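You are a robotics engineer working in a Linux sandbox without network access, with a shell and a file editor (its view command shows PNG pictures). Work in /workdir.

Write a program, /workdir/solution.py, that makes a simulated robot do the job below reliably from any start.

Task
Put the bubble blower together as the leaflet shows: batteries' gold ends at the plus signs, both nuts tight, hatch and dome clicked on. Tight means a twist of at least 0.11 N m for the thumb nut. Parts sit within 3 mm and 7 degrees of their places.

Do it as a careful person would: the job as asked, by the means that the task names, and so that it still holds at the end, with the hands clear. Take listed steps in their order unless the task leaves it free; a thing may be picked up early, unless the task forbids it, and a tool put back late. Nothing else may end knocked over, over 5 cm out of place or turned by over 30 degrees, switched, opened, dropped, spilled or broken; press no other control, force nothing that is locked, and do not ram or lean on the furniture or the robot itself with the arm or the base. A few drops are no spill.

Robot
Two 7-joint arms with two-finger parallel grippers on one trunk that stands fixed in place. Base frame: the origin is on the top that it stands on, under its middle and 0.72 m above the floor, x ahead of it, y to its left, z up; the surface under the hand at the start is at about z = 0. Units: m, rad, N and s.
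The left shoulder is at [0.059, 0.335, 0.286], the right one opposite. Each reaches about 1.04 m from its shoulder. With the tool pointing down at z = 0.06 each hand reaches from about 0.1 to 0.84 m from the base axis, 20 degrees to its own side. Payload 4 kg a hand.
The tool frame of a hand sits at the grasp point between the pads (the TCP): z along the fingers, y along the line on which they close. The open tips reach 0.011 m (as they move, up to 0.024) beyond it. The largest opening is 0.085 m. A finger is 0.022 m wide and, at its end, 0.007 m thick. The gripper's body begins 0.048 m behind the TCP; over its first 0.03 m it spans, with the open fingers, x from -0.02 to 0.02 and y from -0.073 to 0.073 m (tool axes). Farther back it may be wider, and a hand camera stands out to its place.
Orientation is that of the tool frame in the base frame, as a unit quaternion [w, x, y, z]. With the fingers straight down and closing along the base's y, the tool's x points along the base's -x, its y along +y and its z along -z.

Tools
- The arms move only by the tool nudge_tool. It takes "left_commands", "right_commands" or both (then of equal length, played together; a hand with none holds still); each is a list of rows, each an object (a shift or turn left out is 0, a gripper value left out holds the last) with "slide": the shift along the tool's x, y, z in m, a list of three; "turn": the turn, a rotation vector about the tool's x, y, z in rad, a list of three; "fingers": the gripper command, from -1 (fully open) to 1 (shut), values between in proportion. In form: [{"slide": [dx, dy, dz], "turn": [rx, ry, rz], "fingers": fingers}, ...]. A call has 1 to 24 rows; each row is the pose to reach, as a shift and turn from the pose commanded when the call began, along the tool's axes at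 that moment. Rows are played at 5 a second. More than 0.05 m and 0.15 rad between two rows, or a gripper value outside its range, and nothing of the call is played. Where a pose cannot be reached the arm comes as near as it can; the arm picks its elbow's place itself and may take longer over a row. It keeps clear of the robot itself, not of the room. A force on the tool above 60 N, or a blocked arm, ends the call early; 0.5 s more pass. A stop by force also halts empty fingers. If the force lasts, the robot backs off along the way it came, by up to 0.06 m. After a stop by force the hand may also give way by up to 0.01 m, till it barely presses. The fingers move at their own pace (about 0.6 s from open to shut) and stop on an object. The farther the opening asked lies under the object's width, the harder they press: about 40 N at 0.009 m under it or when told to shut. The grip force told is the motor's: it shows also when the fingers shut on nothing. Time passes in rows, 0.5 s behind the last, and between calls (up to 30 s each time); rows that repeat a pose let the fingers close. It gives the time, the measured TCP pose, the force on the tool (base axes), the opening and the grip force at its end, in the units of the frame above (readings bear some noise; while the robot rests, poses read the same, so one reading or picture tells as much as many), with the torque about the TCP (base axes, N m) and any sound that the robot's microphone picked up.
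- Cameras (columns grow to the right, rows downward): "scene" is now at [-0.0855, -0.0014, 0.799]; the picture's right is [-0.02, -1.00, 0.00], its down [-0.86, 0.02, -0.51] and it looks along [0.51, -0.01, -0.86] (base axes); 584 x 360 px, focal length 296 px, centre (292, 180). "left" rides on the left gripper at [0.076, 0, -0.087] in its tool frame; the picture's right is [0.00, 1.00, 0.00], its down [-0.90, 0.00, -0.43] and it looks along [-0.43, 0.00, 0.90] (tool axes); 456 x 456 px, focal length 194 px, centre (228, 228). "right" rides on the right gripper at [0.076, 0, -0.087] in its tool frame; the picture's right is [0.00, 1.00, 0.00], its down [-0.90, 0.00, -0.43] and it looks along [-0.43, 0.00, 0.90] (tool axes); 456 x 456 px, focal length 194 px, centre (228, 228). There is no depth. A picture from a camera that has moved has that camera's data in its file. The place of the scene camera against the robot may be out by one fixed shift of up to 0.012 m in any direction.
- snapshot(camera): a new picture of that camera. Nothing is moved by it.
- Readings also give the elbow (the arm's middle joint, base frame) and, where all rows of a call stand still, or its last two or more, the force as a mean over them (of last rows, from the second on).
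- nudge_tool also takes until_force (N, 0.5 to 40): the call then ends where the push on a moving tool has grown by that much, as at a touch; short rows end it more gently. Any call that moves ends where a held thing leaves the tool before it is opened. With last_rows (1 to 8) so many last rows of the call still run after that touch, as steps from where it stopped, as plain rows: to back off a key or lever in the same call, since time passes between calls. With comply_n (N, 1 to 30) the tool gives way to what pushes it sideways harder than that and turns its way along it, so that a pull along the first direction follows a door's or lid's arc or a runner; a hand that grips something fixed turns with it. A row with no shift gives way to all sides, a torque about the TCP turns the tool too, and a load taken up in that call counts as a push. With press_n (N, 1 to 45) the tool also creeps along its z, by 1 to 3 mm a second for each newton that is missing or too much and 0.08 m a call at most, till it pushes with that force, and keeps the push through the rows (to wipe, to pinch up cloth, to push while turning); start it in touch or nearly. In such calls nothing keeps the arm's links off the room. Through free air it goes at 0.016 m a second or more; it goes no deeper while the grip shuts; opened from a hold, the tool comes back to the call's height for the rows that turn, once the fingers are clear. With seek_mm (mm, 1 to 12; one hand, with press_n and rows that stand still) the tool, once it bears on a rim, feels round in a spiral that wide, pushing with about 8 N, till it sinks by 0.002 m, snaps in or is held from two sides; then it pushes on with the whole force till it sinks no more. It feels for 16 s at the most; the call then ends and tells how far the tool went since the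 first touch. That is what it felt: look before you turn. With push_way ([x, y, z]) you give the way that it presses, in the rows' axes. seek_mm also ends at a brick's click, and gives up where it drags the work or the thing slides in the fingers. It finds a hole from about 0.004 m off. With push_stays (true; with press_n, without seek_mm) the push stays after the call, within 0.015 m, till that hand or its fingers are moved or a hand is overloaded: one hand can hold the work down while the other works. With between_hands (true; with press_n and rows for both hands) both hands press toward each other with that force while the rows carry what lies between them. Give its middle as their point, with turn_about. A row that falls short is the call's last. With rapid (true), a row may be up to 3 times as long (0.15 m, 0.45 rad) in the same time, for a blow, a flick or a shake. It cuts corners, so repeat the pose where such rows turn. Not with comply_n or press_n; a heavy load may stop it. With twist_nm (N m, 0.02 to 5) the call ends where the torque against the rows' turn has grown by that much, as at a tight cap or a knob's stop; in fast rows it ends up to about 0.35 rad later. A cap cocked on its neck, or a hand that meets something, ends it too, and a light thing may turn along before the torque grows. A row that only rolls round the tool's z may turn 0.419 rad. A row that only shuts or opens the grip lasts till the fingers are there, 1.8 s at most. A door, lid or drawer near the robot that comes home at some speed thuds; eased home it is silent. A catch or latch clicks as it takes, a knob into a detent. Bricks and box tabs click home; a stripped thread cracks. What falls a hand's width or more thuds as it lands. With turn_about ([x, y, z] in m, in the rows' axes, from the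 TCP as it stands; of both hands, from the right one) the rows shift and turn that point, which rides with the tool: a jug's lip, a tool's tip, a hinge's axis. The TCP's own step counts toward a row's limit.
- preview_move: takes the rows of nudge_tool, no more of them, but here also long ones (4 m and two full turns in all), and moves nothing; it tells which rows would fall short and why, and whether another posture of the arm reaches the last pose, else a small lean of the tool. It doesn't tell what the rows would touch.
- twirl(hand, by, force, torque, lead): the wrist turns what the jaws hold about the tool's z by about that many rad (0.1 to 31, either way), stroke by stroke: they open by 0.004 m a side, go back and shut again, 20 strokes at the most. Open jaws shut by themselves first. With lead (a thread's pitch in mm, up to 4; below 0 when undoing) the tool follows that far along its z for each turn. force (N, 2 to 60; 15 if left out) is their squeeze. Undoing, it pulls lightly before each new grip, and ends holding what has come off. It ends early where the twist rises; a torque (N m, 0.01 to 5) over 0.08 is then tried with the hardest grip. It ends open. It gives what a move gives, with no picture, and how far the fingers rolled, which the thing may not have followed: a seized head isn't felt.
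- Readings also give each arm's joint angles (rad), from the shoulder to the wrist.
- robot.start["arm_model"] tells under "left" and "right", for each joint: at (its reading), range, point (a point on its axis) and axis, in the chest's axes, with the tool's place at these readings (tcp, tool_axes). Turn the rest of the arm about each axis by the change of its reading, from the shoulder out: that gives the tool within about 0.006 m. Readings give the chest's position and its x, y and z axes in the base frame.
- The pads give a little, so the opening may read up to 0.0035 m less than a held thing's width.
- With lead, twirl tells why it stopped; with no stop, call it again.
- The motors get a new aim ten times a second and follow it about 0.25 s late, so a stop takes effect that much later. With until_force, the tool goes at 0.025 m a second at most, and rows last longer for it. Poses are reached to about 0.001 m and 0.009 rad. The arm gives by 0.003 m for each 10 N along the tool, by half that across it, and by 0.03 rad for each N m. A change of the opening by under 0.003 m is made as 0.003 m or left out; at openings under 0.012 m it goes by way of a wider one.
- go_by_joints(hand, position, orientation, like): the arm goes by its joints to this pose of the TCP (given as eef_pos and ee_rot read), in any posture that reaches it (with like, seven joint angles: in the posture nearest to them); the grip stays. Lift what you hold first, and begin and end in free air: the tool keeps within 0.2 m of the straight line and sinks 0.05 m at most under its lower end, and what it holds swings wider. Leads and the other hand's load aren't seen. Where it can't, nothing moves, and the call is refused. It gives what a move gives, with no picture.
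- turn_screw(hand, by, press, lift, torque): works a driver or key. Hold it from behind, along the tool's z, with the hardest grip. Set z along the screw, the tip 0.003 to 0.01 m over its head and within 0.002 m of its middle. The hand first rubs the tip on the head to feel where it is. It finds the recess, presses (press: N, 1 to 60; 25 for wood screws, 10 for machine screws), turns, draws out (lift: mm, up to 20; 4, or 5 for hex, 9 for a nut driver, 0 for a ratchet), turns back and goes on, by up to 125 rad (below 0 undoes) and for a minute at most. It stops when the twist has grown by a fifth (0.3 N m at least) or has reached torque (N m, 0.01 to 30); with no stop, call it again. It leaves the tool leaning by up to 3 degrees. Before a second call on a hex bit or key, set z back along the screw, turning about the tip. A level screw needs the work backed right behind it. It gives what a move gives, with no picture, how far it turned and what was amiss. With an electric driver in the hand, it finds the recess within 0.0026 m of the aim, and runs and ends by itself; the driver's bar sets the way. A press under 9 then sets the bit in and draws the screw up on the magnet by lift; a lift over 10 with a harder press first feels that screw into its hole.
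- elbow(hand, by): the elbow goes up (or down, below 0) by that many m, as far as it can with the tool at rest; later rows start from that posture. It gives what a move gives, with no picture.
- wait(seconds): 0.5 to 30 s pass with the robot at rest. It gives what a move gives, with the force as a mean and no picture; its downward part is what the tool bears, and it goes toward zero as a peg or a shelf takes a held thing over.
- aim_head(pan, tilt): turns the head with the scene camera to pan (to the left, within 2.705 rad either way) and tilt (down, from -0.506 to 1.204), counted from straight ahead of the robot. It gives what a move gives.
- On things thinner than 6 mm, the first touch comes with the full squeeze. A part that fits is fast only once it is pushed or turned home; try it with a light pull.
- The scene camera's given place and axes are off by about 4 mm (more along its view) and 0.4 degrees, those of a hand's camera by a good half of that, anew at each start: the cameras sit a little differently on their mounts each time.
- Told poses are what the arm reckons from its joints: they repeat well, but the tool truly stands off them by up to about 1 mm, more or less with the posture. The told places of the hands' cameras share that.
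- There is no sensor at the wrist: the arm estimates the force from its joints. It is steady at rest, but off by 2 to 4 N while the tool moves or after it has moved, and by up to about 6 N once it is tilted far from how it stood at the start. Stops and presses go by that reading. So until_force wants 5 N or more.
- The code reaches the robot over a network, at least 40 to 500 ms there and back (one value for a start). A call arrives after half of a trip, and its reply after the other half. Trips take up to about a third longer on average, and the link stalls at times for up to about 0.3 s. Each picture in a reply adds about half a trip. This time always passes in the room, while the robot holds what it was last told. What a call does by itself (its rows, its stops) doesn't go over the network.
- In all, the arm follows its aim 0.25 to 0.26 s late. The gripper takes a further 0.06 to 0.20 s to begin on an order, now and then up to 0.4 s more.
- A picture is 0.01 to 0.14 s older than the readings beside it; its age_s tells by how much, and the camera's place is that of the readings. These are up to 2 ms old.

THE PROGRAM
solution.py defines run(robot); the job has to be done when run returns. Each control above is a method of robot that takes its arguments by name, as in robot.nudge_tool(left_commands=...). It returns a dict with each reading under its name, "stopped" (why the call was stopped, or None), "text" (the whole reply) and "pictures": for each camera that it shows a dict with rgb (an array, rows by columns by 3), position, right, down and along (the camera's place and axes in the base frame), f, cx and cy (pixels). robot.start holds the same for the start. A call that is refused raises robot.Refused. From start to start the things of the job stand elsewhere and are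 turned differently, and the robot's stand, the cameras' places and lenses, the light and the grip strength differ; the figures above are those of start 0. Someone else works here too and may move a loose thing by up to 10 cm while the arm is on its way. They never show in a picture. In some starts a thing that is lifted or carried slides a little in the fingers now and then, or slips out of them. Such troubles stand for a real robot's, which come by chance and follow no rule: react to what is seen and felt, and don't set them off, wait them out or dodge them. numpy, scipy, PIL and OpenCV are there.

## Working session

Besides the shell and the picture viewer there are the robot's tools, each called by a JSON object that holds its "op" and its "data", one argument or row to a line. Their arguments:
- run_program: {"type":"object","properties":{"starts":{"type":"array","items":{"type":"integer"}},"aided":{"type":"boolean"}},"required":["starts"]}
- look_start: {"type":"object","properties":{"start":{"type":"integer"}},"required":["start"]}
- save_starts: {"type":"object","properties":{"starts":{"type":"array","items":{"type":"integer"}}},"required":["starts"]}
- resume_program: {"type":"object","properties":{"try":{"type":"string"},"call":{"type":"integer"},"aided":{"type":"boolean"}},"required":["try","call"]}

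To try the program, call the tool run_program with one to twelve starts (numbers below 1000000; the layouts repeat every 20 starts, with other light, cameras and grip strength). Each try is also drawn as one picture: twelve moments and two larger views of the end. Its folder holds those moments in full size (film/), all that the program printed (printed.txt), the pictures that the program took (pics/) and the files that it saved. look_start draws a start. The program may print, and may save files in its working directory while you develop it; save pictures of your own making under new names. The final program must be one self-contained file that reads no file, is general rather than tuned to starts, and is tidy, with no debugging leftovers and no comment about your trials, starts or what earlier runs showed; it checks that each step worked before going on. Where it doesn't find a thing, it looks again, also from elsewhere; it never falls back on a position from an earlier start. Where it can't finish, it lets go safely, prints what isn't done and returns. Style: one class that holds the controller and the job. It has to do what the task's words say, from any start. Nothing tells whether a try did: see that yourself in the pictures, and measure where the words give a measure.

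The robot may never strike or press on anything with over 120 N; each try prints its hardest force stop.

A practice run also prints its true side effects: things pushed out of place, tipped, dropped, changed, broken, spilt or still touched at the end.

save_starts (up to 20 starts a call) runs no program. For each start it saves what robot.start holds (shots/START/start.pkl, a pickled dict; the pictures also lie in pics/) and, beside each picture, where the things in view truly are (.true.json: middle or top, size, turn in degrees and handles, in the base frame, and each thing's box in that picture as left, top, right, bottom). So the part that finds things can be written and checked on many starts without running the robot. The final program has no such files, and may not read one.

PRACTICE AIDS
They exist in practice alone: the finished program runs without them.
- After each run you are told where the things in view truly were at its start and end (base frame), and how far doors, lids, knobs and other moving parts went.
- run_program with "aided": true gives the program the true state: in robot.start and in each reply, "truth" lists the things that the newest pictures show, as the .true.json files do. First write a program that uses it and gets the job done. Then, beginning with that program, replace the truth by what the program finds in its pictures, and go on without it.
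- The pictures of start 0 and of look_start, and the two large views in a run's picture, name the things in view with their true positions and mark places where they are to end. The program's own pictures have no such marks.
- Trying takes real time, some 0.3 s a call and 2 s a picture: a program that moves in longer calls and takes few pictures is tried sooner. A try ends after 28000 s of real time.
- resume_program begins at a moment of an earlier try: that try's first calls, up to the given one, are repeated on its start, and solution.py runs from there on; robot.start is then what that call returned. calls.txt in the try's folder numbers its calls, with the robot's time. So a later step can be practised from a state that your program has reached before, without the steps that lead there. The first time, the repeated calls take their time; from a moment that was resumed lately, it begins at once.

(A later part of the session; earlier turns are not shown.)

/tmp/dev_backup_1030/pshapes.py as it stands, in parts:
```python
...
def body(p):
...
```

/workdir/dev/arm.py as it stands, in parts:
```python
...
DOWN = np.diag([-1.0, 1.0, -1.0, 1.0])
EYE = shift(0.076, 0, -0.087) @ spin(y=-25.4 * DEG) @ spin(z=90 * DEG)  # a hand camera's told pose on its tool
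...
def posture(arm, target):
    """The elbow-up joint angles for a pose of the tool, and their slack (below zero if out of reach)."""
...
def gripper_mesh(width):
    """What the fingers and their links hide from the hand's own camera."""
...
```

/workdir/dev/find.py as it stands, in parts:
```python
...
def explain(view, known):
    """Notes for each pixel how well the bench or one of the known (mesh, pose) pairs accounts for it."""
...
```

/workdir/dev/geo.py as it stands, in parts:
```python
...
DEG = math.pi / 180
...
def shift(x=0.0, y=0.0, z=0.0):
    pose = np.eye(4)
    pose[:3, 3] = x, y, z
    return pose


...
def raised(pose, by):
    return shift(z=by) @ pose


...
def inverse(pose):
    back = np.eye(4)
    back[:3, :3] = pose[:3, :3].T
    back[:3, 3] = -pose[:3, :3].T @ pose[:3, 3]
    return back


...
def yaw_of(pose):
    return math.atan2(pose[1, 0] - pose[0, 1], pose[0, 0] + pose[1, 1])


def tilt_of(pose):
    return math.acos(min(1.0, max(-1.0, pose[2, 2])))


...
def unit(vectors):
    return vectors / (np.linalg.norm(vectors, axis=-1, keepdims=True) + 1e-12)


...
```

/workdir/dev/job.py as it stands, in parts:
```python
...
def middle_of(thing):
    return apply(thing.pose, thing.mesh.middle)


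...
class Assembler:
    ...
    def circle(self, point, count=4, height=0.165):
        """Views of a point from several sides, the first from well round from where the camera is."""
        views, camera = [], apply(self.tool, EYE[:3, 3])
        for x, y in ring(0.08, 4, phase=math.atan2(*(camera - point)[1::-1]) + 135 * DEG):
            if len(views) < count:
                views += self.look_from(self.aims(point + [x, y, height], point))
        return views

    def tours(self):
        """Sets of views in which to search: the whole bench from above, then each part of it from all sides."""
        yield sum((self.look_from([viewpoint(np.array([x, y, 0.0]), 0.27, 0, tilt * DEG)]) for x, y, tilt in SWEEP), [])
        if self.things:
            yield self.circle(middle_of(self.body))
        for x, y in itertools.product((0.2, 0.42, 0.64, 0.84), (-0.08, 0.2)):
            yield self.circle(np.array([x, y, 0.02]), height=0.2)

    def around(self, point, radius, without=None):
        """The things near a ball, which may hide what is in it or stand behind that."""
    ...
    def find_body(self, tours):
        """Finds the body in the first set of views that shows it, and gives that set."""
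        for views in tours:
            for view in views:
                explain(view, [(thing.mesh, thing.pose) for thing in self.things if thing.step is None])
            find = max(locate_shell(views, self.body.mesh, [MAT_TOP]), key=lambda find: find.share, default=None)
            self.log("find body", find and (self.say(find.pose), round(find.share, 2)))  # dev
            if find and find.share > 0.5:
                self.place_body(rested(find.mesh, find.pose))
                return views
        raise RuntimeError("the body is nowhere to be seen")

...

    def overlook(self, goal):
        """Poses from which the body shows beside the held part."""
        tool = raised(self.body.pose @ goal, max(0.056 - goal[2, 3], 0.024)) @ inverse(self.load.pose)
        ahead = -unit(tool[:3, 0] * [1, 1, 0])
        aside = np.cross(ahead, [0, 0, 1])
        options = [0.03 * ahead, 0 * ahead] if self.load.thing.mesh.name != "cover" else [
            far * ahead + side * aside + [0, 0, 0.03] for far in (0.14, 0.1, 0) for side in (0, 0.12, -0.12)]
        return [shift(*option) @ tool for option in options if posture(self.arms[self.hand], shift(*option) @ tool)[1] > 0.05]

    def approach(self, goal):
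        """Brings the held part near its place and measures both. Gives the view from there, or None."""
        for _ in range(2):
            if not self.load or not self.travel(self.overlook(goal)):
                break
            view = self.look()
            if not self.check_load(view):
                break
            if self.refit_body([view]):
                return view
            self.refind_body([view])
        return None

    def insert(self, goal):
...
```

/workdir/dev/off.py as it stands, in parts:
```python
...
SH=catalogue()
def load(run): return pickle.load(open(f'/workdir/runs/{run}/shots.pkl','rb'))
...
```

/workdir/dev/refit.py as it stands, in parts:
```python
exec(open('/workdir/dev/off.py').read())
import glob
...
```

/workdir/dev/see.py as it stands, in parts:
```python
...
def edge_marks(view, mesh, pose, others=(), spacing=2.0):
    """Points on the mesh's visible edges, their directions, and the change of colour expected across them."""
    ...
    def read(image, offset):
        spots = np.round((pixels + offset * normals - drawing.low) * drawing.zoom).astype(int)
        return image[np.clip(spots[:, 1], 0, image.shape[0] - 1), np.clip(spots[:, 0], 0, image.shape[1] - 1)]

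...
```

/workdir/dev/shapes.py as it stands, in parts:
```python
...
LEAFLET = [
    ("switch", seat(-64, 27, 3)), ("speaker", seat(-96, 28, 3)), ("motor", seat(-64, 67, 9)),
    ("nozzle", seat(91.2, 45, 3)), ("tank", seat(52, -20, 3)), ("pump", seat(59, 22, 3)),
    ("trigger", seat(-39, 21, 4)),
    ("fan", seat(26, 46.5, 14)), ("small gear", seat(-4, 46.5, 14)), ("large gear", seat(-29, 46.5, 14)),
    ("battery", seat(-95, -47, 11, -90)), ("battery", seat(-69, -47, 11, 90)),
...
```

View /tmp/ps.png

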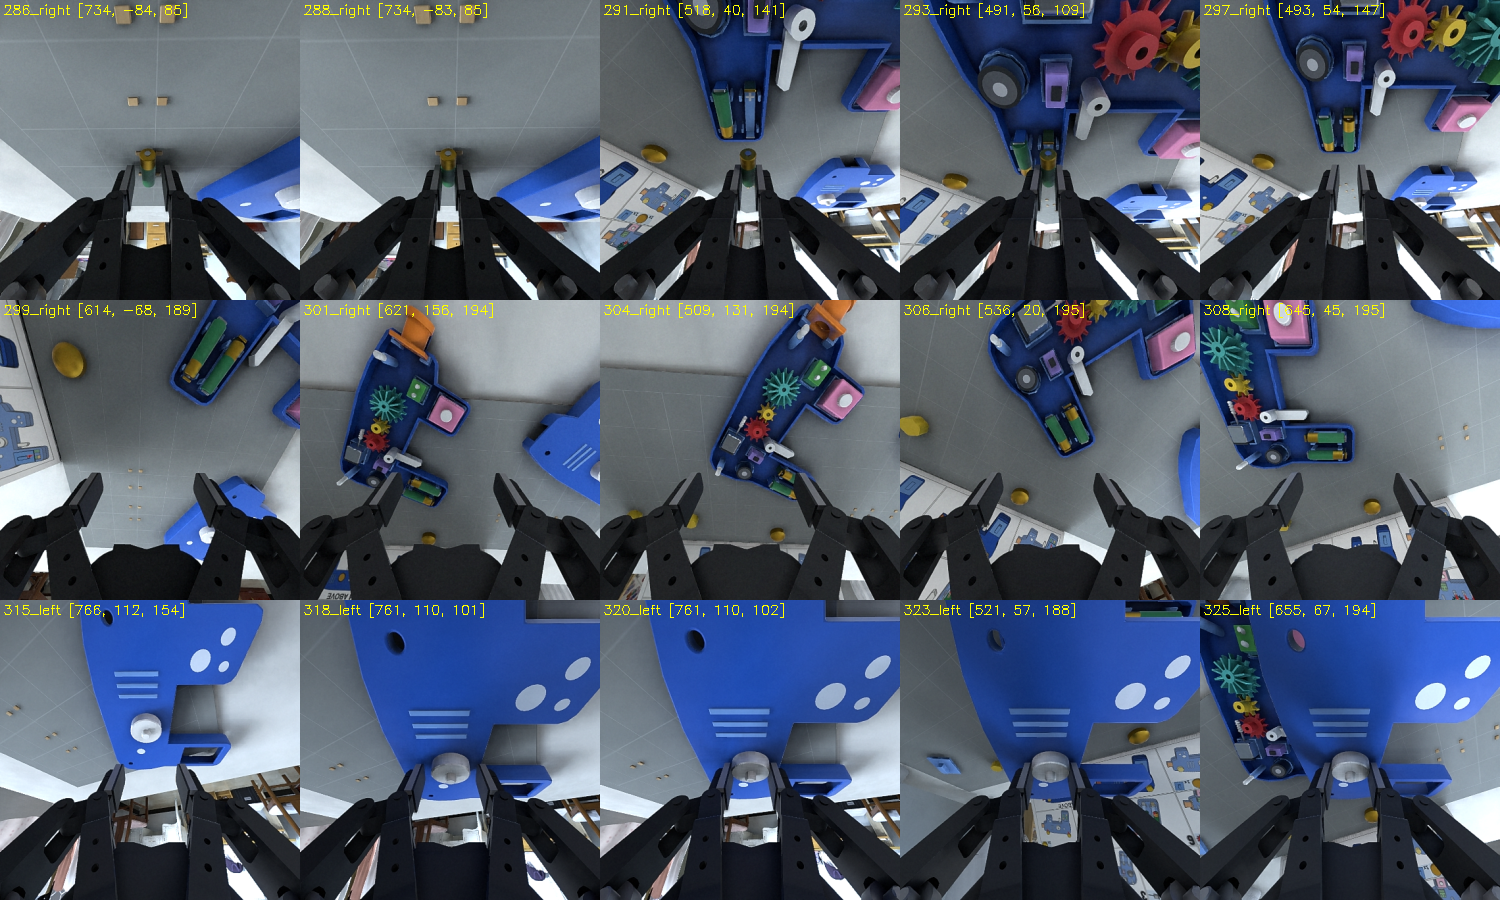

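```bash
cd /workdir; cat dev/arm.py | sed -n 1,170p | grep -n -E "^def |^[A-Z_]+ =" ; cat > /tmp/vis.py <<'EOF'
exec(open('/workdir/dev/off.py').read())
import glob
for run in sorted(os.path.basename(p) for p in glob.glob('/workdir/runs/04[56]_*')):
    D=load(run)
    F=[f for f in D['fits'] if f['label']=='load' and f['name']=='cover']
    if not F: continue
    f=F[0]; n=f['views'][-1]; s=D['shots'][n]
    B=[g for g in D['fits'] if g['label']=='body' and g['views'][-1]==n][0]
    held=inverse(s['tool'])@f['pose']; body=B['pose']; goal=dict(LEAFLET)['cover']
    tool=raised(body@goal,max(0.056-goal[2,3],0.024))@inverse(held)
    ahead=-unit(tool[:3,0]*[1,1,0]); aside=np.cross(ahead,[0,0,1])
    def vis(T):
        v=Bag(camera=T@EYE,f=194.,size=np.array([456,456]),centre=np.array([228.,228.]),screens=[(gripper_mesh(0.036),T),(SH['cover'],T@held)])
        return round(edge_marks(v,SH['body'],body,[(SH[a],p) for a,p in B['others'] if a and a!='cover']).worth.sum())
    opts=[far*ahead+side*aside+[0,0,0.03] for far in (0.14,0.1,0) for side in (0,0.12,-0.12)]
    print(run,'tilt',round(tilt_of(tool@DOWN)/DEG),'yaw',round(yaw_of(inverse(body)@tool@DOWN)/DEG),'share',round(B['extra'][0],2),'actual',vis(s['tool']),[vis(shift(*o)@tool) for o in opts])
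EOF
python /tmp/vis.py
```

```text
5:HANDS = ("left", "right")
6:DOWN = np.diag([-1.0, 1.0, -1.0, 1.0])
7:EYE = shift(0.076, 0, -0.087) @ spin(y=-25.4 * DEG) @ spin(z=90 * DEG)  # a hand camera's told pose on its tool
8:WIDEST = 0.085
9:GIVE = 0.3 * MM  # how far the arm yields along the tool for each newton
10:LEAFLET_POINTS = np.array([(x, -0.205 - 0.5 * z, z) for x in np.arange(0.3, 0.77, 0.015) for z in np.arange(0, 0.29, 0.015)])
11:RIM_POINTS = np.vstack([np.linspace((*a, MAT_TOP), (*b, MAT_TOP), 250)
15:def upright(yaw, tilt=0.0):
20:def viewpoint(point, distance, yaw, tilt):
26:def lifted(tool, by):
32:def read_arm(model, chest):
38:def forward(arm, joints):
50:def follow(arm, joints, target, rounds=12):
63:def slack(arm, joints):
72:def posture(arm, target):
86:def swing_and_roll(start, end):
93:def line(start, end, step=0.045, laps=0):
106:def tip_of(width):
111:def gripper_boxes(width):
121:def box_distance(boxes, points):
128:def clearance(tool, width, points):
135:def lowest(tool, width):
142:def above_ground(tool, width):
151:def tube(start, end, radius):
159:def gripper_mesh(width):
045_start403 tilt 24 yaw 180 share 0.68 actual 135 [130, 260, 433, 0, 114, 360, 202, 632, 348]
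045_start405 tilt 24 yaw 90 share 0.77 actual 273 [276, 91, 275, 491, 218, 553, 976, 608, 1011]
045_start408 tilt 24 yaw 180 share 0.73 actual 165 [137, 259, 446, 0, 105, 360, 196, 611, 352]
045_start410 tilt 24 yaw -180 share 0.74 actual 130 [130, 253, 443, 0, 112, 362, 198, 598, 350]
045_start411 tilt 11 yaw -60 share 0.66 actual 1309 [1280, 923, 552, 978, 1144, 816, 477, 777, 505]
045_start412 tilt 12 yaw 30 share 0.84 actual 71 [71, 378, 252, 297, 283, 420, 261, 735, 564]
045_start416 tilt 24 yaw 180 share 0.68 actual 115 [137, 196, 407, 0, 95, 368, 199, 630, 331]
045_start419 tilt 11 yaw -30 share 0.78 actual 573 [598, 1083, 299, 827, 1078, 319, 0, 906, 602]
046_start420 tilt 24 yaw 180 share 0.5 actual 129 [127, 251, 436, 0, 99, 355, 198, 617, 329]
046_start421 tilt 24 yaw 120 share 0.72 actual 454 [442, 303, 49, 622, 442, 86, 967, 808, 451]Traceback (most recent call last):
  File "/tmp/vis.py", line 8, in <module>
    B=[g for g in D['fits'] if g['label']=='body' and g['views'][-1]==n][0]
      ~~~~~~~~~~~~~~~~~~~~~~~~~~~~~~~~~~~~~~~~~~~~~~~~~~~~~~~~~~~~~~~~~~^^^
IndexError: list index out of range
```

```bash
cd /workdir; mkdir -p dev/bak3; cp dev/{geo,shapes,see,find,arm,grips,job,devhooks}.py dev/bak3/; python - <<'EOF'
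p='/workdir/dev/job.py'
s=open(p).read()
def rep(a,b):
    global s
    assert s.count(a)==1,(s.count(a),a)
    s=s.replace(a,b)
rep('''        """Finds the body in the first set of views that shows it, and gives that set."""
        for views in tours:
            for view in views:
                explain(view, [(thing.mesh, thing.pose) for thing in self.things if thing.step is None])
''','''        """Finds the body in the first set of views that shows it, and gives that set. A loaded hand may find none."""
        held = self.load and self.load.thing
        for views in tours:
            for view in views:
                view.screens += [(held.mesh, view.tool @ self.load.pose)] if self.load else []
                explain(view, [(thing.mesh, thing.pose) for thing in self.things if thing.step is None and thing is not held])
''')
rep('''                return views
        raise RuntimeError("the body is nowhere to be seen")

    def refind_body(self, views):
        self.find_body(itertools.chain([views], map(self.circle, [middle_of(self.body)]), self.tours()))
''','''                return views
        if not held:
            raise RuntimeError("the body is nowhere to be seen")
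        self.trusted.discard(self.hand)
        return None

    def refind_body(self, views):
        """Looks for the body in the views, then round its last place, then with an empty hand everywhere."""
        nearby = map(self.circle, [middle_of(self.body)])
        return self.find_body(itertools.chain([views], nearby, () if self.load else self.tours()))
''')
rep('''    def overlook(self, goal):
        """Poses from which the body shows beside the held part."""
        tool = raised(self.body.pose @ goal, max(0.056 - goal[2, 3], 0.024)) @ inverse(self.load.pose)
        ahead = -unit(tool[:3, 0] * [1, 1, 0])
        aside = np.cross(ahead, [0, 0, 1])
        options = [0.03 * ahead, 0 * ahead] if self.load.thing.mesh.name != "cover" else [
            far * ahead + side * aside + [0, 0, 0.03] for far in (0.14, 0.1, 0) for side in (0, 0.12, -0.12)]
        return [shift(*option) @ tool for option in options if posture(self.arms[self.hand], shift(*option) @ tool)[1] > 0.05]
''','''    def sight(self, tool):
        """How much of the body's edges would show past the held part from a pose of the hand."""
        screens = [(gripper_mesh(self.width), tool), (self.load.thing.mesh, tool @ self.load.pose)]
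        return edge_marks(Bag(camera=tool @ EYE, screens=screens, **LENS), self.body.mesh, self.body.pose).worth.sum()

    def overlook(self, goal):
        """Poses from which the body shows beside the held part, the best first."""
        tool = raised(self.body.pose @ goal, max(0.056 - goal[2, 3], 0.024)) @ inverse(self.load.pose)
        ahead = -unit(tool[:3, 0] * [1, 1, 0])
        poses = [shift(*(0.03 * ahead)) @ tool, tool]
        if self.load.thing.mesh.name == "cover":
            steps = [far * ahead + np.cross(ahead, [0, 0, side]) for far in (0.14, 0.07, 0) for side in (0, 0.12, -0.12)]
            poses = sorted((raised(shift(*step) @ tool, 0.03) for step in steps), key=self.sight, reverse=True)
        return [pose for pose in poses if posture(self.arms[self.hand], pose)[1] > 0.05]
''')
rep('''            self.refind_body([view])
        return None
''','''            if not self.refind_body([view]):
                break
        return None
''')
open(p,'w').write(s)
p='/workdir/dev/arm.py'
s=open(p).read()
rep('''WIDEST = 0.085
''','''LENS = {"f": 194.0, "size": np.array([456, 456]), "centre": np.array([228.0, 228.0])}
WIDEST = 0.085
''')
open(p,'w').write(s)
EOF
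cat dev/mk.py; sed -n 1,45p dev/geo.py; dev/lg.sh 046_start426 "==|SLIP|SHIFT|route|spot|NOT CONF|click|placed (dome|hatch|nut)|verified (dome|hatch|nut)|trigger|find body" 170 | tail -32
```

```text
"""mk.py dev [truth] [resume=RUN:CALL] [stop=N] [exp=FILE]   |   mk.py final"""
import sys, pickle, re, os
os.chdir('/workdir')
mods=[m for m in ('geo','shapes','see','find','arm','grips','job') if os.path.exists(f'dev/{m}.py')]
src=''.join(open(f'dev/{m}.py').read() for m in mods)
opt=dict(a.partition('=')[::2] for a in sys.argv[2:])
if sys.argv[1]=='final':
    src=''.join(l for l in src.splitlines(True) if not l.rstrip().endswith('# dev'))
    src=open('dev/head.py').read()+src+open('dev/tail.py').read()
else:
    res=None
    if 'resume' in opt:
        res=[]
        for one in opt['resume'].split(','):
            run,call=one.split(':'); res.append((run,int(call),max((k,v) for k,v in pickle.load(open(f'runs/{run}/shots.pkl','rb'))['checkpoints'].items() if k<=int(call))[1]))
    d=opt.get('drop'); d=d and d.split(':'); d=d and (int(d[0]),float(d[1]),[int(x) for x in d[2:]])
    src+=f"\nDROP={d!r}\nQUICK={'quick' in opt}\nRESUME={res!r}\nSTOP={opt.get('stop',99)}\nMORE={opt.get('more',99)}\nEXPERIMENT={'exp' in opt}\n"+open('dev/devhooks.py').read()
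    if 'exp' in opt: src+=open(opt['exp']).read()
compile(src,'solution.py','exec')
open('solution.py','w').write(src); print(len(src.splitlines()),'lines')
import contextlib
import itertools
import math
from types import SimpleNamespace as Bag

import cv2
import numpy as np
from scipy import sparse
from scipy.spatial import ConvexHull, cKDTree
from scipy.spatial.transform import Rotation

MM = 0.001
DEG = math.pi / 180


# ---------------------------------------------------------------- poses (4 x 4 matrices, m)

def shift(x=0.0, y=0.0, z=0.0):
    pose = np.eye(4)
    pose[:3, 3] = x, y, z
    return pose


def spin(x=0.0, y=0.0, z=0.0):
    """The turn by a rotation vector."""
    pose = np.eye(4)
    pose[:3, :3] = cv2.Rodrigues(np.array([x, y, z], float))[0]
    return pose


def raised(pose, by):
    return shift(z=by) @ pose


def frame(axes, position):
    """The pose with these axes (as rows) at this position."""
    pose = shift(*position)
    pose[:3, :3] = Rotation.from_matrix(np.array(axes, float).T).as_matrix()
    return pose


def inverse(pose):
    back = np.eye(4)
    back[:3, :3] = pose[:3, :3].T
    back[:3, 3] = -pose[:3, :3].T @ pose[:3, 3]
[261|164] load trigger #62/1 [547.5 26. 35.8] yaw -179.4 tilt 0.3 0.54 1.32
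[261|164] LOAD SHIFTED
[261|164] spot [ 545.6 -120.4 44.1] yaw -155.1 tilt 0.0 -> [ 545. -119.8 6.1] yaw 179.9 tilt 0.1
[271|169] CHECKPOINT 6 trigger cpu 48
[280|178] found trigger #66/4 [ 546. -121.1 6.1] yaw -174.9 tilt 0.1 0.8 205 [(99, 161), (99, 0)] None err [-1.7 1.6 -0.5] true tilt 0 yaw -175.0
[280|178] CHECKPOINT 6 trigger cpu 54
[280|178] == trigger ('right', 2.5, 'direct', 0.014, '[ 546. -121.1 46.5] yaw -24.9 tilt 0.1')
[292|180] look trigger #67/1 [ 546.2 -120.9 6.7] yaw -174.7 tilt 0.1 0.82
[295|183] near trigger #68/2 [ 546.1 -120.9 5.4] yaw -174.8 tilt 0.1 0.79
[297|185] held trigger #69/1 [ 546.2 -121. 5.4] yaw -174.9 tilt 0.1 0.8
[301|188] load trigger #70/1 [575. 11.5 61.8] yaw 179.3 tilt 0.6 0.81 0.37
[303|190] load trigger #71/1 [549.2 26. 35.8] yaw 179.9 tilt 0.2 0.78 0.16
[309|193] placed trigger False [([-40.0, 2.0, 42.0], 0, 2)]
[312|196] verified trigger 6 [([-39.0, 0.0, 17.0], 0, 3)]
[312|196] == fan ('right', 1.3, 'direct', 0.014, '[328.2 38.3 37.1] yaw -15.1 tilt 0.0')
[336|214] == small gear ('right', 2.5, 'direct', 0.014, '[187.6 186.2 32. ] yaw 29.0 tilt 0.0')
[363|232] == large gear ('right', 3.1, 'direct', 0.014, '[208.3 108.1 38. ] yaw -95.0 tilt 0.0')
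[388|250] == battery ('left', 9.2, 'direct', 0.014, '[750.8 -84.4 36.3] yaw -0.1 tilt 24.0')
[448|279] == battery ('right', 9.9, 'direct', 0.014, '[836. -84.8 36.3] yaw -0.2 tilt 24.0')
[510|312] confirm trigger #115/2 [549.8 25.6 11.3] yaw 179.4 tilt 3.0 0.8 0.88915086 [-0.4 0.3 0.8] yaw -0.8 tilt 2.8
[510|312] == cover ('right', 4.7, 'direct', 0.014, '[802.6 43.6 54.6] yaw 38.8 tilt 24.0')
[543|330] == nut ('right', 2.0, 'direct', 0.014, '[ 376.3 -165.3 34. ] yaw -97.0 tilt 0.0')
[804|404] placed nut True [([-101.7, 64.1, 44.0], -99, 0), ([246.0, 166.6, 8.0], 4, 0)]
[804|404] == nut ('right', 1.7, 'direct', 0.014, '[258.3 -93.7 34. ] yaw -123.9 tilt 0.0')
[1054|476] placed nut True [([-101.6, 64.2, 44.0], -99, 0), ([70.1, 61.1, 44.0], -8, 0)]
[1054|476] == dome ('right', 1.5, 'direct', 0.014, '[ 666. -126.8 32.5] yaw -135.5 tilt 0.0')
[1078|491] click snap stopped in row 15 (right hand): force
[1082|494] placed dome True []
[1082|494] == hatch ('right', 2.6, 'direct', 0.014, '[163.3 -42.4 39. ] yaw 179.7 tilt 0.0')
[1105|508] click snap stopped in row 18 (right hand): force
[1110|511] placed hatch True []
[1113|514] trigger trigger #183/1 [553.6 29.9 11.7] yaw 173.4 tilt 2.2 0.77 [-0.0002 -0.0341 0.0082] [([-39.4, 2.0, 17.0], -1, 3)]
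```

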